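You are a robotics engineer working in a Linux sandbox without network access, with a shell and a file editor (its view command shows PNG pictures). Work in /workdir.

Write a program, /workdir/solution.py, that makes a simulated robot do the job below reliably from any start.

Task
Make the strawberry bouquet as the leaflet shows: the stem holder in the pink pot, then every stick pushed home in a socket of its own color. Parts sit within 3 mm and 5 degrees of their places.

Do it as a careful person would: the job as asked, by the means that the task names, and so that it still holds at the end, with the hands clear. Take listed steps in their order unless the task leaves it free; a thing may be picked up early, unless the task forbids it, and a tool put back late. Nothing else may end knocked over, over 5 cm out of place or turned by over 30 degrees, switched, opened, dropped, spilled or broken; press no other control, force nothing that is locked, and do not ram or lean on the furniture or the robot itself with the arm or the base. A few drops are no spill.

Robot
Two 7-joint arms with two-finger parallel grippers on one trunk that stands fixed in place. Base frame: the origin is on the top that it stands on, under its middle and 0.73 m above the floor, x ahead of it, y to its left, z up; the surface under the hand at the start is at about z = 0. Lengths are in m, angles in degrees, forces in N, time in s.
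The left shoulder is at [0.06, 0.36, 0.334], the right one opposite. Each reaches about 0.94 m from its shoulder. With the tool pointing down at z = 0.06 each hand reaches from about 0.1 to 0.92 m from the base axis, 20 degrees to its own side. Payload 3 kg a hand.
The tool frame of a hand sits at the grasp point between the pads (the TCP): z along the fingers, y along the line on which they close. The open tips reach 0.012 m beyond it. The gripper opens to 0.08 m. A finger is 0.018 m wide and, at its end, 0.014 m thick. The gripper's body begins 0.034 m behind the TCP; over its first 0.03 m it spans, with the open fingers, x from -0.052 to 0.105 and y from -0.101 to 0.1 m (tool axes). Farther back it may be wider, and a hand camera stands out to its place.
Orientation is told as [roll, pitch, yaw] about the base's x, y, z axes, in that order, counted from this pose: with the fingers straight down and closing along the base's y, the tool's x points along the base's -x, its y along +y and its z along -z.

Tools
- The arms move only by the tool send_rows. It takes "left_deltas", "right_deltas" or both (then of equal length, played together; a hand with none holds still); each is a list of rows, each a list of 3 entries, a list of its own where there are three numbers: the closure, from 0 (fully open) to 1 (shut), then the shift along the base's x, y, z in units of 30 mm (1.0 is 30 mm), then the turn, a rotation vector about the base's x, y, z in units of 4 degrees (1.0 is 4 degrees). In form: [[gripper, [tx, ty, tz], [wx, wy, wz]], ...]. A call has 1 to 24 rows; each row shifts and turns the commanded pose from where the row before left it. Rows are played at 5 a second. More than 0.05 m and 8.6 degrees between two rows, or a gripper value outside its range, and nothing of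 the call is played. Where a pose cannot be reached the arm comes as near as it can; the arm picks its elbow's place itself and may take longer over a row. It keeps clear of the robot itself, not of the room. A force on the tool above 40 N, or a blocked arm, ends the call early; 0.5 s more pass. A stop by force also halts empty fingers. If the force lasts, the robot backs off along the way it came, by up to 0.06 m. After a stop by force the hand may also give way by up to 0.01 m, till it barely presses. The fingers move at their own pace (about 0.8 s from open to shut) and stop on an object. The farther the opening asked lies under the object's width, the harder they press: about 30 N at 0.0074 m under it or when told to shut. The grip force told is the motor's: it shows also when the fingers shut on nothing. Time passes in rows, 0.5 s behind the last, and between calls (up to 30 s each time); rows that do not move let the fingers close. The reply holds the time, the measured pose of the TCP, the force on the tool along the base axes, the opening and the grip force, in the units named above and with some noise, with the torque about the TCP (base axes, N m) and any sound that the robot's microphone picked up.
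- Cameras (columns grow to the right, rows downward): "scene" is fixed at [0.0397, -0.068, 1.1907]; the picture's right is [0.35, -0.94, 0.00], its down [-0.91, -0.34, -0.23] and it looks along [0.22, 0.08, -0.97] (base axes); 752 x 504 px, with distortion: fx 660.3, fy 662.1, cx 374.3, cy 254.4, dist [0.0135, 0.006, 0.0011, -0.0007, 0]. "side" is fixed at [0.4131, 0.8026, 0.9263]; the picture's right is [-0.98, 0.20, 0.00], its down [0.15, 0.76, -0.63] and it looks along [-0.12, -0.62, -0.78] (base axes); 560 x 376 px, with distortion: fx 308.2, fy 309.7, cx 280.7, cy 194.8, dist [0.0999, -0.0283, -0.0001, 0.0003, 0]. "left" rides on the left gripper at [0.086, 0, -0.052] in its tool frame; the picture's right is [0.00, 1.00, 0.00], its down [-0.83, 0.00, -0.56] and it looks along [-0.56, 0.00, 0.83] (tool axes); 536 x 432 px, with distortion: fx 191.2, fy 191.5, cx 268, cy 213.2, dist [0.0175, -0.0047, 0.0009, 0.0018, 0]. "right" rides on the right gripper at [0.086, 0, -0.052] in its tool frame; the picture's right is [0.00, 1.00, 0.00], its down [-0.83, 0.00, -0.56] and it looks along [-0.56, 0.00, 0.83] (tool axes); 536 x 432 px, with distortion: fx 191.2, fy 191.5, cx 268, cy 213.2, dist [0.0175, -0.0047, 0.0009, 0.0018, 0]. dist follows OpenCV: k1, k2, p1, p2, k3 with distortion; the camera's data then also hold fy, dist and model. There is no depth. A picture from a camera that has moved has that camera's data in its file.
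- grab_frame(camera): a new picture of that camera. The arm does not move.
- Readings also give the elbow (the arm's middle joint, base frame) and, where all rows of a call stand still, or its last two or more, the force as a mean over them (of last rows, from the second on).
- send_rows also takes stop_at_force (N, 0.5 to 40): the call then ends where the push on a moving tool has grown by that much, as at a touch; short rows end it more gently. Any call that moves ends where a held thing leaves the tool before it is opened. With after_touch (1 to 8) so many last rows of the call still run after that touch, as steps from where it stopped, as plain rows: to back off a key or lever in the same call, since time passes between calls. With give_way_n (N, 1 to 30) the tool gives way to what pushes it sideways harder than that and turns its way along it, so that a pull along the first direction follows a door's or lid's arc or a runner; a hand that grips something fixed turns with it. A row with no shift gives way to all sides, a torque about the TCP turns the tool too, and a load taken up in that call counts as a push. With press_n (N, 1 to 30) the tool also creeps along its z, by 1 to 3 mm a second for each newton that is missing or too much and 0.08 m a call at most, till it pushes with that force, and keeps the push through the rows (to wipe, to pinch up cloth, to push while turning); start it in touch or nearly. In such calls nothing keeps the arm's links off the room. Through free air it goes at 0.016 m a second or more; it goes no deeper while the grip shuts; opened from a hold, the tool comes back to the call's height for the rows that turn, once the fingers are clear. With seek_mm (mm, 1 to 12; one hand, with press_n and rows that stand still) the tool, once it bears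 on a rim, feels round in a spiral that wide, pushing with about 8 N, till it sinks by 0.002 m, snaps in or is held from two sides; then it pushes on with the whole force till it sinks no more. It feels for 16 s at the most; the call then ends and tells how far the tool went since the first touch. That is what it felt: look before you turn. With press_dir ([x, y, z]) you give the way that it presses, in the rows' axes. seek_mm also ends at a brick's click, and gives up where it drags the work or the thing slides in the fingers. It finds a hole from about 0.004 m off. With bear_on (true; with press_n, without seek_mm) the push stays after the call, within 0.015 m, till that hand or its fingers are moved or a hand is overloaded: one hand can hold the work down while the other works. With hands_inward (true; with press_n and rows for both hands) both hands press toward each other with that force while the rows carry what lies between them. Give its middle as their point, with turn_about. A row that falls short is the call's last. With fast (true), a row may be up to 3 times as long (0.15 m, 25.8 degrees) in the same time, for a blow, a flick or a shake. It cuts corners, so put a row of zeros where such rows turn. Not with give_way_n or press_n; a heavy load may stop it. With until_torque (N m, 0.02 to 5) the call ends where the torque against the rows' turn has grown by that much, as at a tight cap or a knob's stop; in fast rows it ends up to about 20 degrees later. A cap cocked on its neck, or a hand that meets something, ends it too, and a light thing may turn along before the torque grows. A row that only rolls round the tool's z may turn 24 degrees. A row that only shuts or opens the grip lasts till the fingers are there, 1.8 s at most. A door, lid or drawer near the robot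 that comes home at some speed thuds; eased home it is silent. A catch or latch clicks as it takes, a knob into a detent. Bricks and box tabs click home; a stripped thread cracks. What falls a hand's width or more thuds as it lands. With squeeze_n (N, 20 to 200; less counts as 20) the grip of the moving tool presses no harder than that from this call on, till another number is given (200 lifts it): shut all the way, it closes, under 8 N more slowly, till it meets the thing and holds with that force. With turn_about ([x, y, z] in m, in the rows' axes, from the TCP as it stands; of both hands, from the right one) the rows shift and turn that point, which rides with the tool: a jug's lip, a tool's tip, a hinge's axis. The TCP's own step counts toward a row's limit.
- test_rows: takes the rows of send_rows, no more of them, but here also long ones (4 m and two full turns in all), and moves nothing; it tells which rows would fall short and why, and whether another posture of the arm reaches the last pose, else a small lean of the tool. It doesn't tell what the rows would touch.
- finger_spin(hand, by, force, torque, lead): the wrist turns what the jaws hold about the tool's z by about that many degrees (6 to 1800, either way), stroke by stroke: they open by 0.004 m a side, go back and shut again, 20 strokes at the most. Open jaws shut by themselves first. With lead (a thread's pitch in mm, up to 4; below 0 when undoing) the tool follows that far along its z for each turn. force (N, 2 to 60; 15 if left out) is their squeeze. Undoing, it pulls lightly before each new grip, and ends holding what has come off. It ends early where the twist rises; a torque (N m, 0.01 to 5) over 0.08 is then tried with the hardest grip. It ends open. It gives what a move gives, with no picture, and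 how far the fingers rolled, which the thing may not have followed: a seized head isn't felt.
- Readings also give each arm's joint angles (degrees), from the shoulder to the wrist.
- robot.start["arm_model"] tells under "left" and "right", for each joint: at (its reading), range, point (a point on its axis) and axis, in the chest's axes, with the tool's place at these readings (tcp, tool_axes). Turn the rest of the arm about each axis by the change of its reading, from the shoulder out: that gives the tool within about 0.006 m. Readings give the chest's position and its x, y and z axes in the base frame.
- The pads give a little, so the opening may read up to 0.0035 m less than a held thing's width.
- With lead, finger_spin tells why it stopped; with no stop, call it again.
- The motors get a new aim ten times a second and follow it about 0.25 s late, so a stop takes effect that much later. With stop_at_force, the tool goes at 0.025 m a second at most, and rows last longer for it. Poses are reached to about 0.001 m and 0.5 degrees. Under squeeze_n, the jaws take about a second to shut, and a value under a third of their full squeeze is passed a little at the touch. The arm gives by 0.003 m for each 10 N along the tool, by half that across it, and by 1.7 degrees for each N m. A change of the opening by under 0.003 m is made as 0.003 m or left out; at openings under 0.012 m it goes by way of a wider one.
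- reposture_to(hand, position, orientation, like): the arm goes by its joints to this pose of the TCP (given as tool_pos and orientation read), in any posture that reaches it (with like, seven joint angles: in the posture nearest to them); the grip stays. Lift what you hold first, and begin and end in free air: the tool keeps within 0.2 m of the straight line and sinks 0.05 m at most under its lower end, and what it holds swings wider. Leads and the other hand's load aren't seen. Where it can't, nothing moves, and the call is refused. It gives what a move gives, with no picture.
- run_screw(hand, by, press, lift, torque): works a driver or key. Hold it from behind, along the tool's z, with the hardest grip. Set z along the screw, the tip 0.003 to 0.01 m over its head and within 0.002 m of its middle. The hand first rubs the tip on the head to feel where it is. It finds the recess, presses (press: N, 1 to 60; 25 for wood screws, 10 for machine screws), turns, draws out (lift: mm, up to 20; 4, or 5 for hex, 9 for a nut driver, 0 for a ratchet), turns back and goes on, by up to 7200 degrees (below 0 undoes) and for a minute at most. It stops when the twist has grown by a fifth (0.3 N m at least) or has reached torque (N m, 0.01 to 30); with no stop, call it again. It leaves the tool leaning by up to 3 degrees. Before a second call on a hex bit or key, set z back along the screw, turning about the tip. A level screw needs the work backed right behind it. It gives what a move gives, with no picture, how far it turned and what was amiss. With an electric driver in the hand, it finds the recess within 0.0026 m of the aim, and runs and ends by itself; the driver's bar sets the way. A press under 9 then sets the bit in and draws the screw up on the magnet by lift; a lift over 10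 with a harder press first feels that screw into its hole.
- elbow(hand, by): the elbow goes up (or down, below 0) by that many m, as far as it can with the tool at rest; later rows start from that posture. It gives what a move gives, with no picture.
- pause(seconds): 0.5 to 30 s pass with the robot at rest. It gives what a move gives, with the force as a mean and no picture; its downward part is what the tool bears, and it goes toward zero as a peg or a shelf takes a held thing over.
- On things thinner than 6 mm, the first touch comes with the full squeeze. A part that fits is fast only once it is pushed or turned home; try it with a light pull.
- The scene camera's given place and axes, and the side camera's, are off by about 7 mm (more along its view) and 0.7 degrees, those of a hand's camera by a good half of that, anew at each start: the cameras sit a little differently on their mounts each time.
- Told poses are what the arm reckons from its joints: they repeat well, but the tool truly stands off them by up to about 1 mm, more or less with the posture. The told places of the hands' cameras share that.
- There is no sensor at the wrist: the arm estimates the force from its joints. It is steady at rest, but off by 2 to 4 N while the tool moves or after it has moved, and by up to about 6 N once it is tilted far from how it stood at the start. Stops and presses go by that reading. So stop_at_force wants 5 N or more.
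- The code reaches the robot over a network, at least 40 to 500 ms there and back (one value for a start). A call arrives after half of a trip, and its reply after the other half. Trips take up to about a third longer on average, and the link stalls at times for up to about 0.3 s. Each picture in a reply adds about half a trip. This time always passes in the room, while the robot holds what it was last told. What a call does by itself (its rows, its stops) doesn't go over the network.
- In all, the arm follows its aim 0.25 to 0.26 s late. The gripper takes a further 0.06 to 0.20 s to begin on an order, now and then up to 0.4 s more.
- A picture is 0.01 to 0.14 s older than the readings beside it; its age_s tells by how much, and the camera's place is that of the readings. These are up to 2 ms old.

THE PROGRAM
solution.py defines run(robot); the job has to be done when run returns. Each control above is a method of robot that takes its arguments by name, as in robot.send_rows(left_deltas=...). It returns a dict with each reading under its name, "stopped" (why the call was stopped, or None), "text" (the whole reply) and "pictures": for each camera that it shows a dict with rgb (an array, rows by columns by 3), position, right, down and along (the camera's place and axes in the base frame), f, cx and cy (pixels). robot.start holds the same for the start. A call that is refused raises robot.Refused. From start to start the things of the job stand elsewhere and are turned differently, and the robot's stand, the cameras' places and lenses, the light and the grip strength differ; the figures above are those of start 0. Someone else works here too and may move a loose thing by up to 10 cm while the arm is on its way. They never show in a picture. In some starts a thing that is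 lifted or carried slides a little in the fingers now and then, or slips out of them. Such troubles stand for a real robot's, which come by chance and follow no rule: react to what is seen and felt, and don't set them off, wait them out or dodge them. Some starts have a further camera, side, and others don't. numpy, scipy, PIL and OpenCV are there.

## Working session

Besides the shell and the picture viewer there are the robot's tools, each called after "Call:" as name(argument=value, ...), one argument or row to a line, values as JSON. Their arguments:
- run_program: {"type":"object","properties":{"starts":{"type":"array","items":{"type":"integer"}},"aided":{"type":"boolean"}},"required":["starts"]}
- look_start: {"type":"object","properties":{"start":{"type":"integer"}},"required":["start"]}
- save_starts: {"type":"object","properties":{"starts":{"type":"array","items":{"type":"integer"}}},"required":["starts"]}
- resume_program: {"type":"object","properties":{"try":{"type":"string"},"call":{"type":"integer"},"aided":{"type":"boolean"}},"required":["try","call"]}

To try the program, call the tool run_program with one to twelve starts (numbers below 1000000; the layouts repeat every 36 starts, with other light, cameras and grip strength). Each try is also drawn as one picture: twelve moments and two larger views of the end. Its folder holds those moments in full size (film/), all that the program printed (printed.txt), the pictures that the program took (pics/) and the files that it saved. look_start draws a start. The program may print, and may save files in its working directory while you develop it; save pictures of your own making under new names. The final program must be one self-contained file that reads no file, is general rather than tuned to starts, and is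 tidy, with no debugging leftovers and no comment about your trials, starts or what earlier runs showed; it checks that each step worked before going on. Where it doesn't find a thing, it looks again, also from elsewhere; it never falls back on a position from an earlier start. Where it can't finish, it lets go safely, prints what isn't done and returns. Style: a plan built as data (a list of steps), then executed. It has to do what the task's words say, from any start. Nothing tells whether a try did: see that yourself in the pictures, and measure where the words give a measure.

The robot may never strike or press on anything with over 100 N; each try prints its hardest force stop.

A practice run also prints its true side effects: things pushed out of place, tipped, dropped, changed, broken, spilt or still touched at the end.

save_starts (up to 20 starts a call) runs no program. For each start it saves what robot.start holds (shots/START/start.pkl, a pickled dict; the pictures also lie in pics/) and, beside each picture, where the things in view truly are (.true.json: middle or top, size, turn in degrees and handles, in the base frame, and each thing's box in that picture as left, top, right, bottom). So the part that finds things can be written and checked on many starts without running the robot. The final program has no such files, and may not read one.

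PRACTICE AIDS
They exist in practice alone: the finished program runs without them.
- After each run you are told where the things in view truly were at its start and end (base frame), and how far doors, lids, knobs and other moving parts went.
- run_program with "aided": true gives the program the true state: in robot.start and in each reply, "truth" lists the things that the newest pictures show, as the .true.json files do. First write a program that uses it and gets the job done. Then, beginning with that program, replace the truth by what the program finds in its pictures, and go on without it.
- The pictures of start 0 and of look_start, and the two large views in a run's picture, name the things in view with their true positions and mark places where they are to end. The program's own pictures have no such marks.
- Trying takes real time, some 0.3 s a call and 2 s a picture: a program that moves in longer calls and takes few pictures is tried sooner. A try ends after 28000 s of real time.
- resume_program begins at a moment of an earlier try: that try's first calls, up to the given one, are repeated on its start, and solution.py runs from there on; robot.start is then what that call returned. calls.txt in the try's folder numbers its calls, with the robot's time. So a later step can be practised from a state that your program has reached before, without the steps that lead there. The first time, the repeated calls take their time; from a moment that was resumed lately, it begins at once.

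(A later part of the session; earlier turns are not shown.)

```bash
cd /workdir && cat src/f_motion.py src/g_work.py
```

```text
# ---------------------------------------------------------------------------- keeping clear

POLE = np.vstack([balls(np.linspace([0, 0, 0.1], [-0.17, 0, 0.8], 24), 0.028),
                  balls(np.linspace([-0.08, 0, 0.065], [0.06, 0, 0.065], 8), 0.042), balls([0, 0, 0.02], 0.055)])
LINK_MARGIN = 12 * MM


class Clearance:
    """Tells how clear one arm, with what it holds, stays of the table's things and the other arm."""

    def __init__(self, arm, table, things, opening, other_arm, held=None):
        self.arm, self.table, self.opening, self.held = arm, table, opening, held
        self.things = things
        self.other_arm, self.bulky = other_arm, np.vstack([POLE, other_arm])
        self.tree = cKDTree(things[:, :3])

    def near(self, points, reach):
        low, high = points.reshape(-1, 3).min(0) - reach, points.reshape(-1, 3).max(0) + reach
        things = np.vstack([self.things, self.bulky])
        return things[((things[:, :3] > low - things[:, 3:]) & (things[:, :3] < high + things[:, 3:])).all(1)]

    def to_things(self, some):
        distance, index = self.tree.query(some[..., :3], k=2, distance_upper_bound=some[..., 3].max() + 0.07)
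        radius = np.append(self.things[:, 3], 0)[index]
        return np.minimum((distance - radius).min(-1) - some[..., 3], 0.05).min(-1)

    def to_points(self, points):
        return self.to_things(np.concatenate([points, 0 * points[..., :1]], -1))

    def hand(self, tools, opening, way_in=0.0, shut_to=None):
        """Gaps of the fingers and of the gripper's body."""
        corners = place(tools, both_fingers(FINGER_CORNERS, opening)), place(tools, BODY_CORNERS)
        gaps = hand_gaps(tools, opening, self.near(np.concatenate(corners, 1), 0.04 + way_in), way_in, shut_to)
        return [np.minimum(gap, self.table.fixed_gap(points).min(1)) for gap, points in zip(gaps, corners)]

    def load(self, tools):
        """Gap of the held thing."""
        if self.held is None:
            return np.ones(len(tools))
        held = place_balls(tools, self.held)
        fixed = (self.table.fixed_gap(held[..., :3]) - held[..., 3]).min(-1)
        return np.minimum(np.minimum(self.to_things(held), ball_gap(held, self.bulky)), fixed)

    def links(self, postures):
        """Gap of the arm's links, less the margin that they need."""
        frames = self.arm.frames(postures)
        links = self.arm.link_balls(frames)
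        moving = links[:, LINK_OF_BALL >= 2]
        hand = place_balls(frames[:, 7], BODY_BALLS[::2] if self.held is None
                           else np.vstack([BODY_BALLS[::2], self.held[::3]]))
        trunk = np.concatenate([links[:, LINK_OF_BALL <= 1], np.tile(self.arm.foot, (len(links), 1, 1))], 1)
        return np.min([self.to_things(moving), ball_gap(moving, self.bulky), ball_gap(hand, self.other_arm),
                       (self.table.fixed_gap(moving[..., :3]) - moving[..., 3]).min(-1),
                       ball_gap(links[:, -9:], trunk) - 7 * MM, ball_gap(hand, trunk),
                       ball_gap(hand, links[:, 9:17])], 0) - LINK_MARGIN

    def free(self, postures):
        """The least of all gaps, for postures in free air."""
        tools = self.arm.tool(postures)
        return np.min([*self.hand(tools, self.opening), self.load(tools), self.links(postures) + LINK_MARGIN], 0)

    def postures_for(self, tools, near=None, step=8 * DEG, most=3):
        """Clear postures for the tool poses, a few for each: (index of the pose, posture, cost)."""
        index, postures = self.arm.solve(tools, step)
        cost = self.arm.strain(postures)
        if near is not None:
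            cost = cost + 0.05 * ((postures - near) ** 2).sum(1)
        order = np.lexsort((cost, index))
        index, postures, cost = index[order], postures[order], cost[order]
        rank = np.arange(len(index)) - np.searchsorted(index, index)
        keep = np.zeros(len(index), bool)
        for ranks in ((0, 2, 4), range(6, 16, 2), range(16, 60, 2)):
            enough = np.bincount(index[keep], minlength=len(tools)) >= most
            tried = np.nonzero(np.isin(rank, ranks) & ~enough[index])[0]
            if len(tried):
                gap = self.links(postures[tried])
                keep[tried] = gap > 0
                cost[tried] += np.exp(-np.maximum(gap, 0) / 0.01)
        return index[keep], postures[keep], cost[keep]

    def route(self, start, goal):
        """Waypoints, the goal last, between which the joints can move evenly; None if none are found."""
        ends = np.array([start, goal])
        end_gaps = self.free(ends)

        def passable(a, b):
            coarse = np.linspace(a, b, 5)
            postures = np.linspace(b, a, int(self.arm.apart(coarse[1:], coarse[:-1]).sum() / 0.015) + 2, endpoint=False)
            for some in (postures[::5], postures):
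                away = self.arm.apart(some[:, None], ends)
                needed = (end_gaps - 0.2 * np.abs(end_gaps) - MM + 6 * margin * away).min(1)
                if (self.free(some) < np.minimum(needed, margin)).any():
                    return False
            return True

        for margin, attempts in ((0.022, 120), (0.012, 300), (0.006, 500)):
            path = [start, goal] if passable(start, goal) else self.search(ends, passable, attempts)
            if path:
                short = [0]
                while short[-1] < len(path) - 1:
                    short.append(next(j for j in range(len(path) - 1, short[-1], -1)
                                      if j == short[-1] + 1 or passable(path[short[-1]], path[j])))
                return [path[j] for j in short[1:]]
        return None

    def search(self, ends, passable, attempts):
        """Grows paths from both ends, first by straight moves of the hand and then at random, until two meet."""
        paths, outward = [[[end]] for end in ends], np.sign(self.arm.shoulder[1])
        low, high = self.arm.low + np.array([6, 6, 6, 56, 6, 6, 6]) * DEG, self.arm.high - 6 * DEG
        low[1] = LEAN_BACK
        escapes = [(side, self.arm.follow(ends[side], shifted(self.arm.tool(ends[side]), np.array(shift)), step=0.03))
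                   for shift in ((0, 0, 0.06), (0, 0, 0.13), (0.06, 0, 0.1), (0.15, 0, 0.12), (0.1, 0.1 * outward, 0.1))
                   for side in (0, 1)]
        aims = [(side, trail[-1]) for side, trail in escapes if trail is not None] + [(0, rest_posture(self.arm))]
        for attempt in range(attempts):
            if attempt < len(aims):
                side, aim = aims[attempt]
            else:
                side = attempt % 2
                aim = paths[side][RANDOM.integers(len(paths[side]))][-1]
                aim = aim + RANDOM.choice([0, 0.2]) * (rest_posture(self.arm) - aim)
                aim = np.clip(aim + RANDOM.normal(0, RANDOM.uniform(0.05, 0.4), 7), low, high)
            own, other = (sorted(some, key=lambda path: norm(path[-1] - aim))[:2] for some in (paths[side], paths[1 - side]))
            grown = next((path + [aim] for path in own if passable(path[-1], aim)), None)
            if grown:
                paths[side].append(grown)
                met = next((path for path in other if passable(aim, path[-1])), None)
                if met:
                    return (grown + met[::-1])[::1 - 2 * side]
        return None


def rest_posture(arm):
    """Hand high above the arm's own side, and the shoulder turned so that it leaves most room for the other arm."""
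    return np.array([50, -5, -47, 92, 0, 95, 5] if arm.name == "right" else [-50, -5, 60, 92, 0, 95, 10]) * DEG


# ---------------------------------------------------------------------------- driving the robot

EMPTY = 1.2 * MM  # the opening under which the fingers have nothing between them


def gripped(thing, frame):
    """A twin of the thing with this frame in the tool's; fits may turn it about the pads."""
    twin = Stick(thing.kind, frame) if thing.kind else make_holder(frame)
    twin.hinge = invert(frame) @ pose(axes=axes_from(frame[:3, 2], np.cross(EY, frame[:3, 2])))
    twin.leeway = leeway([2, 1, 2], [3, 5, 0.2 if thing.kind else 3])
    return twin


class Hand:
    """One arm of the robot: its pose, its grip and its camera."""

    def __init__(self, driver, name):
        self.driver, self.name = driver, name
        self.arm = Arm(name, driver.robot.start)
        self.closure = 1 - self.opening / FULL_OPENING
        self.held = None  # the thing in the fingers, with its frame in the tool's
        self.width = 0  # the opening at the time; it narrows as a berry slides out
        self.measured = self.confirmed = 0  # how often it was measured, and how often in a row it was found where it was

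    def reading(self, key):
        return np.array(self.driver.readings[f"{self.name}_{key}"], float)

    @property
    def tool(self):
        turn = Rotation.from_euler("xyz", self.reading("orientation"), degrees=True)
        return pose(self.reading("tool_pos"), turn.as_matrix() @ TOOL_DOWN)

    @property
    def posture(self):
        return self.reading("joint angles") * DEG * self.arm.sense

    @property
    def opening(self):
        return float(self.reading("opening"))

    @property
    def on_head(self):
        return self.opening > 4 * SHAFT_RADIUS

    @property
    def load(self):
        """The held thing, in the base frame."""
        return self.held.at(self.tool @ self.held.frame)

    def take(self, thing, frame):
        """Notes that the fingers have closed on the thing, which has this frame in the tool's."""
        self.held, self.confirmed, self.width = gripped(thing, frame), -1, self.opening

    def balls(self):
        own = self.arm.balls(self.posture, self.opening)
        return own if self.held is None else np.vstack([own, self.load.balls()])

    def send(self, rows, **options):
        rows = [[float(np.clip(self.closure, 0, 1)), (shift / 0.03).tolist(), (turn / (4 * DEG)).tolist()]
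                for shift, turn in rows]
        return self.driver.call("send_rows", **{f"{self.name}_deltas": rows}, **options)

    def move(self, goal, step=0.015, **options):
        """A straight move.  Returns why it stopped early, or None."""
        shift, turn = offset(self.tool, goal)
        count = int(np.ceil(max(norm(shift) / step, norm(turn) / (5 * DEG), 1)))
        for first in range(0, count, 24):
            stopped = self.send([(shift / count, turn / count)] * min(24, count - first), **options)
            if stopped:
                return stopped
        return "refused: out of reach" if norm(self.tool[:3, 3] - goal[:3, 3]) > 9 * MM else None

    def grip(self, opening, squeeze=200):
        if opening == 0 or abs(opening - self.opening) > 1.5 * MM:
            self.closure = 1 - opening / FULL_OPENING
            for _ in range(2):
                if not self.send([(np.zeros(3), np.zeros(3))], squeeze_n=squeeze):
                    break

    def swing(self, posture):
        """An even move of the joints, in parts short enough to stay near a straight line."""
        start = self.posture
        for parts in range(1, 12):
            steps = np.linspace(start, posture, 8 * parts + 1)
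            points = self.arm.tool(steps)[:, :3, 3]
            arcs = np.array([points[8 * i:8 * i + 9] for i in range(parts)])
            bulge = norm(arcs - np.linspace(arcs[:, 0], arcs[:, -1], 9, axis=1)).max()
            dip = (arcs[:, [0, -1], 2].min(1) - arcs[..., 2].min(1)).max()
            if bulge < 0.08 and dip < 0.025 and np.abs(posture - start).max() < parts * 100 * DEG:
                break
        return next(filter(None, map(self.reposture, steps[8::8])), None)

    def reposture(self, target, halvings=3):
        """One move by the joints, made in halves if the robot refuses to swing its load that far at once."""
        tool = self.arm.tool(target)
        turn = Rotation.from_matrix(tool[:3, :3] @ TOOL_DOWN).as_euler("xyz", degrees=True)
        stopped = self.driver.call("reposture_to", hand=self.name, position=tool[:3, 3].tolist(),
                                   orientation=turn.tolist(), like=(target / DEG * self.arm.sense).tolist())
        if stopped and stopped.startswith("refused") and self.held and halvings:
            return self.reposture((self.posture + target) / 2, halvings - 1) or self.reposture(target, halvings - 1)
        return stopped or ("the arm took another posture" if self.arm.apart(self.posture, target) > 0.05 else None)


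# Where each hand's camera stands in a survey: x, y and which way it is turned.
STATIONS = {"left": [(0.42, 0.53, -10), (0.28, 0.49, 20), (0.27, 0.31, 0), (0.42, 0.30, -50), (0.41, 0.12, -80),
                     (0.24, 0.14, -30), (0.34, 0.0, 30)],
            "right": [(0.42, -0.40, 10), (0.27, -0.38, 0), (0.24, -0.20, 25), (0.42, -0.20, 60), (0.41, -0.01, 90),
                      (0.22, -0.04, 40), (0.35, 0.08, -20)]}
OUTPOSTS = {"left": [(0.42, 0.74, -20), (0.2, 0.68, 10), (0.58, 0.42, -60)],  # further ones, while a stick is missing
            "right": [(0.56, -0.44, 60), (0.17, -0.52, -20), (0.14, -0.15, 0)]}
SURVEY_HEIGHT = 0.295
SEEN = 0.25  # the evidence from which on a thing counts as seen


def aimed_cameras(spots, target, yaws):
    """Tool poses that put the camera on the spots, looking at the target."""
    along = unit(target - spots)
    down = unit(across(heading(yaws), along))
    return pose(spots, np.stack([np.cross(down, along), down, along], -1)) @ invert(CAMERA_MOUNT)


def backdrop(eyes, points):
    """Where the lines of sight through the points meet the table's top; far away if they don't."""
    rays = unit(points - eyes)
    return eyes + rays * eyes[..., 2:] / np.maximum(-rays[..., 2:], 0.01)


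def before_green(table, eyes, points):
    """Whether the points are seen with the open table behind them."""
    ground = backdrop(eyes, points)
    return table.inside(ground, 0.03) & (np.abs(ground[..., 0] - table.middle[0] - 0.26) < 0.22)


def held_up(hand, reason):
    """A move that the robot refused has touched nothing."""
    return (Detour if reason.startswith("refused") else Setback)(f"the {hand.name} hand was held up ({reason})")


def best_fit(trials, reaches, unseen=0.5):
    """Fits each thing to its picture.  Returns the one borne out best, the first being favoured, and its evidence."""
    rated = []
    for thing, view in trials:
        fit([thing], [view], reaches)
        rated.append((thing, evidence(thing, view, unseen)))
    return max(rated, key=lambda pair: pair[1] * (1.15 if pair is rated[0] else 1))


def jostled(frame):
    """The frame, and the same a little off in each direction."""
    return [frame, *shifted(frame, np.vstack([np.eye(3), -np.eye(3)]) * 6 * MM)]


class Workplace:
    """The robot, together with what it knows of the table."""

    def __init__(self, robot):
        self.robot, self.readings, self.knocks = robot, robot.start, 0
        self.hands = {name: Hand(self, name) for name in HANDS}
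        self.cameras = {name: Camera() for name in HANDS}
        self.table = Table(*green_extent([View(picture, Camera()) for picture in robot.start["pictures"].values()]))

    def call(self, control, **arguments):
        try:
            self.readings = getattr(self.robot, control)(**arguments)
        except self.robot.Refused as refusal:
            return f"refused: {refusal}"
        for hand in self.hands.values():
            if hand.held and (hand.opening < EMPTY or f"({hand.name} hand): the held thing left" in str(self.readings["stopped"])):
                hand.held, hand.closure = None, 1 - hand.opening / FULL_OPENING
                raise Setback(f"the {hand.name} hand has lost its load")
        return self.readings["stopped"]

    def other(self, hand):
        return self.hands[OTHER[hand.name]]

    def clearance(self, hand, things=None):
        return Clearance(hand.arm, self.table, self.table.obstacles() if things is None else things, hand.opening,
                         self.other(hand).balls(), hand.held and hand.held.balls())

    def travel(self, hand, posture, things=None):
        if hand.arm.apart(hand.posture, posture) < 8 * MM:
            return
        route = self.clearance(hand, things).route(hand.posture, posture)
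        if route is None:
            raise Detour(f"the {hand.name} hand has no clear way")
        for waypoint in route:
            stopped = hand.swing(waypoint)
            if stopped:
                self.knocks += "force" in stopped
                raise held_up(hand, stopped)

    def park(self, hand, things=None):
        self.travel(hand, rest_posture(hand.arm), things)

    def go_to_any(self, hand, tools, costs, things=None):
        """Goes to the cheapest of the tool poses that is in free air and can be reached.  Tells if there was one."""
        clear = self.clearance(hand, things)
        roomy = np.nonzero(np.min([*clear.hand(tools, hand.opening), clear.load(tools)], 0) > 12 * MM)[0]
        index, postures, strain = clear.postures_for(tools[roomy], hand.posture, 10 * DEG, 1)
        for posture in postures[np.argsort(0.5 * strain + costs[roomy[index]])[:12:4]]:
            with suppress(Detour):
                self.travel(hand, posture, things)
                return True
        return False

    def look(self, hand, without=None):
        """A picture from the hand's camera, less its own gripper; its place is reckoned from the tool's."""
        view = View(self.robot.grab_frame(camera=hand.name)["pictures"][hand.name], self.cameras[hand.name])
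        view.told = hand.tool @ CAMERA_MOUNT
        view.hide_gripper(hand.tool, hand.opening)
        loads = [some.load.balls() for some in self.hands.values() if some.held and some is not without]
        view.bodies = np.vstack([POLE, self.other(hand).arm.balls(self.other(hand).posture, self.other(hand).opening),
                                 hand.balls()[:len(FOOT_BALLS) + 12], *loads])
        return view

    def look_from(self, hand, spot, target, yaw, things):
        """A picture from the nearest viewpoint that can be reached, or None."""
        toward_middle = -np.sign(spot[1])
        changes = grid([0, -0.04, 0.04], np.array([0, 0.05, 0.1]) * toward_middle, [0, 0.03, 0.06, 0.1, 0.15, 0.2],
                       np.array([0, -25, 25, -55, 55, -90, 90]) * DEG)
        tools = aimed_cameras(spot + changes[:, :3], target, yaw + changes[:, 3])
        if not self.go_to_any(hand, tools, 15 * norm(changes[:, :3]) + 0.5 * np.abs(changes[:, 3]), things):
            return None
        view = self.look(hand)
        view.paint_balls(view.open, view.bodies, MM)
        return view

    def survey(self):
        """Looks over the whole table, from places that differ a little each time, and models it anew."""
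        things, views = np.vstack([self.table.obstacles(), self.table.unseen()]), []
        for hand in sorted(self.hands.values(), key=lambda hand: hand.held is not None):
            self.park(hand)
        missing = 0 < len(self.table.sticks) < len(SOCKETS) - any(hand.held for hand in self.hands.values())
        for hand in self.hands.values():
            stations = np.array(OUTPOSTS[hand.name] * missing + STATIONS[hand.name])
            for x, y, yaw in stations + RANDOM.uniform(-1, 1, stations.shape) * [0.02, 0.02, 20]:
                target = self.table.middle + [x, y, 0]
                views.append(self.look_from(hand, target + EZ * SURVEY_HEIGHT, target, yaw * DEG, things))
            self.park(hand, things)
        in_hand = [hand.held for hand in self.hands.values() if hand.held]
        self.table = read_table(list(filter(None, views)), in_hand, self.table)

    def shown(self, thing, view, twin=None):
        """The picture, less the parts where the robot or other things hide this one."""
        return view.clear_for(twin or thing, np.vstack([self.table.obstacles(thing), view.bodies]))

    def stands(self, stick, view):
        """Fits a stick that was just pushed home to the picture, and tells if it leans no more than its socket allows."""
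        view, upright = self.shown(stick, view), stick.axis
        fit([stick], [view], (7, 4, 2.5, 1.5))
        return evidence(stick, view) > SEEN and angle_between(stick.axis, upright) < 6 * DEG

    def spot(self, thing, view, guesses=(), play=None, needed=SEEN):
        """A twin of the thing where the picture shows it, near its frame or the guessed ones; or None.

        An arm's told pose is off by a little, differently in each posture, so a hand is steered by
        where its own camera shows a thing from close by.
        """
        play = play or (([3, 3, 2.5], [2, 2, 4]) if thing.kind else ([3, 3, 1], [0.2, 0.2, 2]))
        trials = [thing.at(frame).loosened(leeway(*play)) for frame in list(guesses) or [thing.frame]]
        best, borne_out = best_fit([(trial, self.shown(thing, view, trial)) for trial in trials], (7, 4, 2.5, 1.5))
        return best if borne_out > needed else None

    def spot_in_pot(self, view):
        """The seated holder as the picture shows it, going by the pot's rim, which the sticks hide least."""
        pot, holder = self.table.pot, self.table.holder
        seen = self.spot(pot, view, needed=0.2)
        if seen is None or norm(seen.position - pot.position) > 8 * MM:
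            raise Setback("the pot is not where it was seen")
        shift = self.spot(pot, view, play=(1, 0.2), needed=-1).position - pot.position
        return self.spot(holder, view, [shifted(holder.frame, shift)], (0.5, [0.2, 0.2, 1.2]), needed=-1)

    def refit_hold(self, hand, view, reaches, guesses=()):
        """The held thing fitted to the picture, and the picture with its place told in the tool's frame."""
        view = view.relative_to(hand.tool)
        return best_fit([(hand.held.at(frame), view) for frame in list(guesses) or [hand.held.frame]], reaches)[0], view

    def measure_hold(self, hand):
        """Finds out where the held stick's tip is, by looking at it before bare table.  Tells if it was seen."""
        hand.measured += 1
        if hand.measured == 3 or hand.opening < hand.width - 0.8 * MM:
            self.find_load(hand)  # the hand's own camera hardly shows how far out in the fingers the head sits
            self.park(self.other(hand))
        things = np.vstack([self.table.obstacles(), POLE, *(some.arm.foot for some in self.hands.values())])
        clear = Clearance(None, self.table, things, 0, things[:0])
        for attempt in range(4):
            scale = RANDOM.uniform(min(attempt / 3, 0.6), 1, (600, 1))
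            shifts, turns = (RANDOM.normal(0, size, (600, 3)) * scale for size in (0.1, 0.5))
            tools = pose(hand.tool[:3, 3] + shifts, Rotation.from_rotvec(turns).as_matrix() @ hand.tool[:3, :3])
            eyes = place(tools, CAMERA_MOUNT[None, :3, 3])
            ground = backdrop(eyes, place(tools, np.linspace(hand.held.position, hand.held.tip, 4)[1:]))
            room = clear.to_points(np.linspace(0.7 * eyes + 0.3 * ground, ground, 16, axis=2))
            bare = ((unit(ground - eyes)[:, -1, 2] < -0.55) & (room[:, -1] > 0.025) & self.table.inside(ground[:, -1], 0.1)
                    & (ground[:, -1, 0] > 0.15) & (tools[:, 2, 3] < 0.55))
            costs = 10 * norm(shifts) + 2 * norm(turns) - 20 * room.sum(1)
            if bare.any() and self.go_to_any(hand, tools[bare], costs[bare]):
                view = self.look(hand)
                view.shaded = True
                trial, view = self.refit_hold(hand, view, (10, 6, 3, 2, 1.5), jostled(hand.held.frame))
                if evidence(trial, view) > SEEN and coloured(trial, view) > 0.45 and shows_tip(view, trial):
                    hand.confirmed = hand.confirmed + 1 if norm(trial.tip - hand.held.tip) < 2.5 * MM else 0
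                    hand.held.frame = trial.frame
                    return True
        return False

    def look_across(self, hand):
        """The other hand's picture of the plane in which the held stick can swing, or None."""
        watcher, tool, reach = self.other(hand), hand.tool, norm(hand.held.balls()[:, :3]).max() + 0.01
        plane = place(tool, rings([(reach * share, 0) for share in (0.4, 0.7, 1)])[:, [0, 2, 1]])
        sides = unit(RANDOM.normal([0, 0, 0.3], 0.4, (800, 3)) + np.outer(RANDOM.choice([-1, 1], 800), EY))
        eyes = place(tool, sides * RANDOM.uniform(0.19, 0.26, (800, 1)))
        marks = np.vstack([plane[:24:3], np.linspace(hand.load.position, hand.load.tip, 8)])
        sight_lines = np.linspace(eyes[:, None], marks, 10, axis=2)[:, :, :-1]
        hidden = ball_gap(balls(sight_lines, 0).reshape(-1, 9, 4), place_balls(tool, BODY_BALLS)).reshape(800, -1) < 0
        costs = 5 * (1 - np.abs(sides[:, 1])) + 6 * hidden.mean(1) + 3 * (1 - before_green(self.table, eyes[:, None], marks).mean(1))
        costs += 4 * (norm(eyes - (watcher.tool @ CAMERA_MOUNT)[:3, 3]) < 0.12)  # a second look is from elsewhere
        some = np.repeat(np.argsort(costs)[:150], 3)
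        tools = aimed_cameras(eyes[some], tool[:3, 3], RANDOM.uniform(0, 2 * np.pi, len(some)))
        if not self.go_to_any(watcher, tools, costs[some], np.vstack([self.table.obstacles(), balls(plane, 0.015)])):
            return None
        return self.look(watcher, without=hand)

    def find_load(self, hand):
        """Finds the held stick, wherever it has swung or slid to between the pads.  Tells if it was seen."""
        view = self.look_across(hand)
        if view is None:
            return False
        held, tool = hand.held, hand.tool
        turns, belows, asides = grid(np.arange(0, 360, 3) * DEG, [0] if hand.on_head else span(0.022, held.kind.length, 0.005),
                                     np.array([-8, -4, 0, 4, 8]) * MM).T
        frames = pose(axes=spin(1, turns)) @ pose(np.outer(belows, held.axis) + np.outer(asides, np.cross(EY, held.axis)),
                                                  held.frame[:3, :3])
        mask = view.open.copy()
        view.paint_balls(mask, view.bodies)
        heads = fuse([view], place(tool @ frames, held.core), View.colours, [mask])[..., SHADE[held.kind.colour]].mean(1)
        shafts = fuse([view], place(tool @ frames, np.outer(-span(*held.shaft, 5 * MM), EZ)), View.lines, [mask]).mean(1)
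        votes, guesses = shafts * (1 if hand.on_head else heads), [held.frame]
        for _ in range(6):
            guesses.append(frames[np.argmax(votes)])
            votes[(norm(frames[:, :3, 3] - guesses[-1][:3, 3]) < 0.015) & (frames[:, :3, 2] @ guesses[-1][:3, 2] > 0.98)] = 0
        trials = [gripped(held, frame).at(tool @ frame) for frame in guesses]
        for trial in trials:
            trial.leeway = leeway(4, [1, 5, 10 * held.kind.flat + 0.01])
        seen, borne_out = best_fit([(trial, self.shown(held, view, trial)) for trial in trials], (7, 4, 2.5, 1.5), unseen=0.1)
        if borne_out > SEEN:
            hand.take(held, invert(tool) @ seen.frame)
        return borne_out > SEEN

    def has_slid(self, hand, view, by_tip):
        trial, view = self.refit_hold(hand, view, (4, 2.5, 1.5))
        gain = evidence(trial, view) - evidence(hand.held, view)
        return (hand.confirmed < 2 and norm(trial.tip - hand.held.tip) > 2.2 * MM
                and gain > (0.02 if by_tip and shows_tip(view, trial) else 0.1))
```

```bash
cd /workdir && cat src/h_plan.py | head -300
```

```text
# ---------------------------------------------------------------------------- ways to do things

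RUN_UP = 70 * MM  # straight part before a grasp
BACK_OFF = 38 * MM  # straight part after letting go
STAGING = 12 * MM  # height of a stick's tip over its socket where the straight part begins
LIFT = 0.11
NUDGES = (1.5 * MM, 4 * MM, 8 * MM)  # how far a thing may push its neighbours on its way out; the least that will do
RELEASE = 7 * MM  # how far each finger moves to let go in free air
PLANTING_ANGLES = np.arange(-30, 61, 10) * DEG
ELBOW_ROOM, POLE_ROOM, LEAFLET_ROOM = 0.385, 0.255, 0.07  # how far from a shoulder, and so on, the pot should stand
POT_PLAY = 43 * MM  # how far the pot may be shifted for that
HAND_OVER_COST = 3.0
HIDDEN_COST = 1.5  # of a socket that the hand's camera will not see
BRUSHING_COST = 6.0  # of a way that planted sticks have to yield to
IMPOSSIBLE = 100.0  # a cost from which on a way is not taken
# A grasp is set by: distance below the head, angle of the tip from the fingers toward the camera, roll round the
# stick, skew of the pads, how far the fingers stop short, how far they stand aside, and their play on either side.
GRASP_UNITS = np.array([MM, DEG, DEG, DEG, MM, MM, MM])
HEAD_LIMITS = np.array([[0, -115, -360, -65, 0, -3, 3.5], [0, 115, 360, 65, 7, 3, 8]]) * GRASP_UNITS
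SHAFT_LIMITS = np.array([[32, -150, -360, -15, 0, -5, 4.5], [140, 150, 360, 15, 9, 5, 9]]) * GRASP_UNITS


@dataclass(eq=False)
class Grasps:
    """Tool poses in a thing's frame, one or a stack of them."""
    tool: np.ndarray
    width: np.ndarray
    opening: np.ndarray
    cost: np.ndarray
    settings: np.ndarray

    def __getitem__(self, index):
        return Grasps(*(column[index] for column in vars(self).values()))

    def __add__(self, more):
        return Grasps(*map(np.concatenate, zip(vars(self).values(), vars(more).values())))

    @property
    def on_head(self):
        return self.settings[..., 0] == 0


@dataclass(eq=False)
class Way:
    """A tool pose that a hand can get to on a straight line from a posture."""
    hand: Hand
    tool: np.ndarray
    posture: np.ndarray
    cost: float
    choice: int
    thing: Thing = None
    grasp: Grasps = None
    exit: list = None
    socket: int = None
    drags: bool = False  # the thing stays on the table

    def shift_for(self, seen):
        """How far the grasp has to shift to meet the thing where it is seen."""
        return (seen.frame @ self.grasp.tool)[:3, 3] - self.tool[:3, 3]

    def suits(self, seen):
        return norm(self.shift_for(seen)) < 9 * MM and angle_between(seen.axis, self.thing.axis) < 9 * DEG


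def stick_grasps(kind, settings):
    on_head = settings[:, :1] == 0
    settings = np.where(on_head, np.clip(settings, *HEAD_LIMITS), np.clip(settings, *SHAFT_LIMITS))
    below, angle, roll, skew, short, aside, play = settings.T
    on_head = on_head[:, 0]
    np.minimum(below, kind.length - 5 * MM, out=below)
    if kind.flat:
        roll[on_head] = np.round(roll[on_head] / (np.pi / 2)) * np.pi / 2
        skew[on_head & (np.abs(np.sin(roll)) < 0.5)] = 0
    tools = pose(np.outer(-below, EZ), spin(2, roll) @ spin(1, -angle) @ TOOL_DOWN @ spin(2, skew))
    points = place(invert(tools[on_head]), HEART if kind.flat else BERRY)
    touching = [side * points[..., 1:2] > (side * points[..., 1:2]).max(1, keepdims=True) - MM for side in (1, -1)]
    one, two = ((points * near).sum(1) / near.sum(1) for near in touching)
    middle, width = np.zeros((len(tools), 3)), np.full(len(tools), 2 * SHAFT_RADIUS)
    middle[on_head], width[on_head] = (one + two) / 2, np.ptp(points[..., 1], axis=1)
    cost = ((below - 42 * MM) / 0.04) ** 2 + ((np.abs(angle) - np.pi / 2) / 0.7) ** 2 + (skew / 0.2) ** 2 + 0.3 * (angle < 0)
    cost[on_head] = (angle_between(one - two, EY) / 0.25) ** 4 + np.abs(skew[on_head]) + (skew[on_head] / 0.6) ** 4
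    cost += tight(10 * MM - short + 2 * MM * on_head, 3 * MM) + tight(play - np.abs(aside), 3 * MM) + (aside / 0.008) ** 2
    return Grasps(tools @ pose(middle + np.outer(aside, EY) - np.outer(short, EZ)), width, width + 2 * play, cost, settings)


def rolls_of(kind, step):
    """The turns about its shaft that leave a stick looking the same."""
    return np.arange(0, 360, 180 if kind.flat else step) * DEG


def head_grasps(kind, rolls=None, plays=(5 * MM, 8 * MM)):
    rolls = rolls_of(kind, 15) if rolls is None else rolls
    return stick_grasps(kind, grid([0], PLANTING_ANGLES, rolls, [0], [4 * MM], [0], plays))


def shaft_grasps(kind):
    return stick_grasps(kind, grid(np.arange(40, kind.length / MM - 8, 15), [-110, -90, -70, 70, 90, 110],
                                   np.arange(0, 360, 15), [0], [2], [0], [9]) * GRASP_UNITS)


def holder_grasps():
    """From above, by the middle socket."""
    turns = np.arange(0, 360, 7.5) * DEG
    return Grasps(pose(EZ * 47 * MM, spin(2, turns) @ TOOL_DOWN), *np.outer([16 * MM, 32 * MM, 0], np.ones(len(turns))),
                  np.zeros((len(turns), 7)))


def wall_grasps():
    """From above, with the pot's wall between the pads."""
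    turns, sides = grid(np.arange(0, 360, 15), [0, 180]).T * DEG
    tools = pose(axes=spin(2, turns)) @ pose(np.array([0, 61, 66]) * MM, spin(0, -10 * DEG) @ spin(2, sides) @ TOOL_DOWN)
    return Grasps(tools, *np.outer([7 * MM, 26 * MM, 0], np.ones(len(tools))), np.zeros((len(tools), 7)))


def clear_of(thing, grasps):
    """Those of the grasps whose open hand comes in without touching the thing."""
    fingers, body = hand_gaps(grasps.tool, grasps.opening, thing.filling, RUN_UP)
    return grasps[(fingers > 0.5 * MM) & (body > 3 * MM)]


def backed(tools, distance=RUN_UP):
    return tools @ pose(-EZ * distance)


def along_path(path, step):
    return np.vstack([np.linspace(a, b, int(norm(b - a) / step) + 2) for a, b in zip([np.zeros(3)] + path, path)])


def tight(gap, scale):
    return 3 * np.minimum(np.exp(np.minimum(-gap / scale, 3)), 2 + np.abs(gap) / scale * 0.5)


def tightness(fingers, body):
    """A cost for small gaps of the fingers and of the gripper's body."""
    return tight(fingers, 3 * MM) + tight(body, 6 * MM) + IMPOSSIBLE * ((fingers < MM) | (body < 2 * MM))


def cost_of(way):
    return way.cost if way else IMPOSSIBLE


def cheapest(ways):
    return min(ways, key=cost_of, default=None)


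def thinned(costs):
    """The possible choices, cheapest first, and ever fewer of the dearer ones."""
    order = np.argsort(costs)[:(costs < IMPOSSIBLE).sum()]
    ranks = np.unique((1.02 ** np.arange(400) - 1) // 0.02).astype(int)
    return order[ranks[ranks < len(order)]]


def clear_paths(thing, others, paths, nudge):
    """Those of the paths (lists of shifts) on which the thing moves none of the others by more than the nudge."""
    own = thing.balls()
    near = [some[norm(some[:, :3] - thing.position) < 0.25] for some in (other.balls() for other in others)]
    trees = [(cKDTree(some[:, :3]), np.append(some[:, 3], 0)) for some in near if len(some)]

    def gap(shifts, tree, radii):
        distance, index = tree.query(own[:, :3] + shifts[:, None], distance_upper_bound=0.06)
        return (distance - radii[index] - own[:, 3]).min()

    allowed = [min(gap(np.zeros((1, 3)), *tree), MM) - nudge for tree in trees]
    return (path for path in paths if all(gap(along_path(path, 2 * MM), *tree) > least for tree, least in zip(trees, allowed)))


def bearings(thing, turns):
    """Level directions, in degrees from that of a lying stick."""
    ahead = unit(across(thing.axis, EZ)) if thing.kind else thing.frame[:3, 0]
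    return spin(2, np.array(turns) * DEG) @ ahead


def exits(thing, others, nudge):
    """A few paths that take the thing out of its place."""
    if thing.rack:
        return [[EZ * LIFT]]
    paths = [[EZ * LIFT]] + [[(way + EZ * rise) * length, way * length + EZ * LIFT] for length in (0.02, 0.045, 0.08)
                             for rise in (1, 0.15) for way in bearings(thing, (0, 90, -90, 180, 45, -45, 135, -135))]
    return list(itertools.islice(clear_paths(thing, others, paths, nudge), 4))


def fingertip_holds(stick):
    """Grasps that only rest the ends of both fingers on a lying stick's head."""
    height, opening = np.array((7, 6) if stick.kind.flat else (16, 24)) * MM
    turns, leans = grid(np.arange(0, 360, 15), np.arange(-30, 31, 10)).T * DEG
    tools = pose(stick.position + EZ * height, spin(2, turns) @ spin(1, leans) @ TOOL_DOWN)
    lowest_edge = np.outer(-np.sign(tools[:, 2, 0].round(2)) * FINGER_BOXES[0, 1], EX) + EZ * FINGER_BOXES[0, 5]
    opening = np.full(len(tools), opening)
    return Grasps(invert(stick.frame) @ tools @ pose(-lowest_edge), opening, opening, 2 * np.abs(leans), np.zeros((len(tools), 7)))


def anyhow(hand, grasps):
    return 0.0


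def for_laying_down(hand, grasps):
    """Only a stick that is held from its side can be laid down."""
    return IMPOSSIBLE * (np.abs(np.abs(grasps.settings[:, 1]) - np.pi / 2) > 50 * DEG)


class Planner:
    """Looks for ways on the model of the table, with the idle arm at rest."""

    def __init__(self, table, hands, shunned, nudge=NUDGES[0]):
        self.table, self.hands, self.shunned, self.nudge = table, hands, shunned, nudge

    def among(self, sticks):
        """A planner for the same table with just these sticks on it."""
        table = copy.copy(self.table)
        table.sticks = sticks
        return Planner(table, self.hands, self.shunned, self.nudge)

    def without(self, *gone):
        return self.among([stick for stick in self.table.sticks if stick not in gone])

    def clearance(self, hand, things, held=None):
        idle = self.hands[OTHER[hand.name]].arm
        return Clearance(hand.arm, self.table, things, 0.05, idle.balls(rest_posture(idle), 0.05), held)

    def clearances(self, things):
        """The clearance of each hand's arm, and that of a gripper on its own."""
        return ({hand: self.clearance(hand, things) for hand in self.hands.values()},
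                Clearance(None, self.table, things, 0, np.vstack([hand.arm.foot for hand in self.hands.values()])))

    def best_way(self, hand, clear, tools, costs, moves):
        """The cheapest of the tool poses from which the arm can make moves(choice).

        These are lists of poses; the first list leads, backwards, to where the approach begins.
        """
        for tool in self.shunned:
            costs = costs + 5 * np.exp(-(norm(tools[:, :3, 3] - tool[:3, 3]) / 0.015) ** 2
                                       - ((tools[:, :3, :3] - tool[:3, :3]) ** 2).sum((1, 2)) / 0.4)
        order, best = thinned(costs), None
        for batch in np.array_split(order, len(order) // 30 + 1):
            if len(batch) == 0 or costs[batch[0]] + 0.3 > cost_of(best):
                break
            index, postures, strain = clear.postures_for(tools[batch])
            totals = costs[batch[index]] + 0.6 * strain
            for i in np.argsort(totals)[:40]:
                choice = batch[index[i]]
                if totals[i] > cost_of(best):
                    break
                trails = [hand.arm.follow(postures[i], *move, step=0.02) for move in moves(choice)]
                if trails and all(trail is not None for trail in trails) and clear.links(np.vstack(trails)).min() > -3 * MM:
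                    best = Way(hand, tools[choice], trails[0][-1], totals[i], choice)
        return best

    def pick(self, thing, going_on):
        """The best way to pick the thing up, or None.  going_on(hand, grasps) is the cost of what follows."""
        paths = exits(thing, self.table.things(thing), self.nudge)
        if not paths:
            return None
        clear, room = self.clearances(self.table.obstacles(thing))

        def rated(grasps):
            grasps = clear_of(thing, grasps[(thing.frame @ grasps.tool)[:, 2, 2] < -0.25])
            tools = thing.frame @ grasps.tool
            gaps = room.hand(tools, grasps.opening, RUN_UP, grasps.width)
            return replace(grasps, cost=grasps.cost + 0.7 * (1 + tools[:, 2, 2]) + tightness(*gaps))

        def best_of(grasps):
            tools = thing.frame @ grasps.tool

            @cache
            def exit_for(choice):
                return next((path for path in paths if tightness(*room.hand(
                    shifted(tools[choice], along_path(path, 8 * MM)), grasps.width[choice])).max() < IMPOSSIBLE), None)

            def moves(choice):
                path = exit_for(choice)
                return [[backed(tools[choice])], shifted(tools[choice], np.array(path))] if path else []

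            way = cheapest([self.best_way(hand, clear[hand], tools, grasps.cost + going_on(hand, grasps), moves)
                            for hand in clear])
            return way and replace(way, thing=thing, grasp=grasps[way.choice], exit=exit_for(way.choice))

        if not thing.kind:
            return best_of(rated(holder_grasps()))
        grasps = rated(head_grasps(thing.kind) + shaft_grasps(thing.kind))
        found = best_of(grasps)
        if found and found.grasp.cost < 2.5:
            return found
        for limits in (HEAD_LIMITS, SHAFT_LIMITS):
            some = rated(stick_grasps(thing.kind, self.grasps_from_above(thing, limits, 1500)))
            for spread in (0.4, 0.25, 0.15, 0.1):
                luck = RANDOM.gumbel(0, 8 * spread, len(some.cost))
                seeds = np.repeat(some.settings[np.argsort(some.cost % IMPOSSIBLE - luck)[:80]], 6, 0)
                noise = RANDOM.normal(0, spread, seeds.shape) * [30, 20, 20, 30, 5, 5, 4] * GRASP_UNITS
                some += rated(stick_grasps(thing.kind, seeds + noise * (limits[0] < limits[1])))
            grasps += some
        return best_of(grasps)

    def slide(self, thing, grasps, costs, shift):
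        """The best way to shift the thing along the table with one of the grasps, or None."""
        clear, room = self.clearances(self.table.obstacles(thing))
        tools = thing.frame @ grasps.tool
        ends = shifted(tools, shift)
        costs = costs + np.max([tightness(*room.hand(shifted(tools, step), grasps.opening, RUN_UP))
                                for step in along_path([shift], 0.015)], 0)
        way = cheapest([self.best_way(hand, clear[hand], tools, costs, lambda choice: (
```

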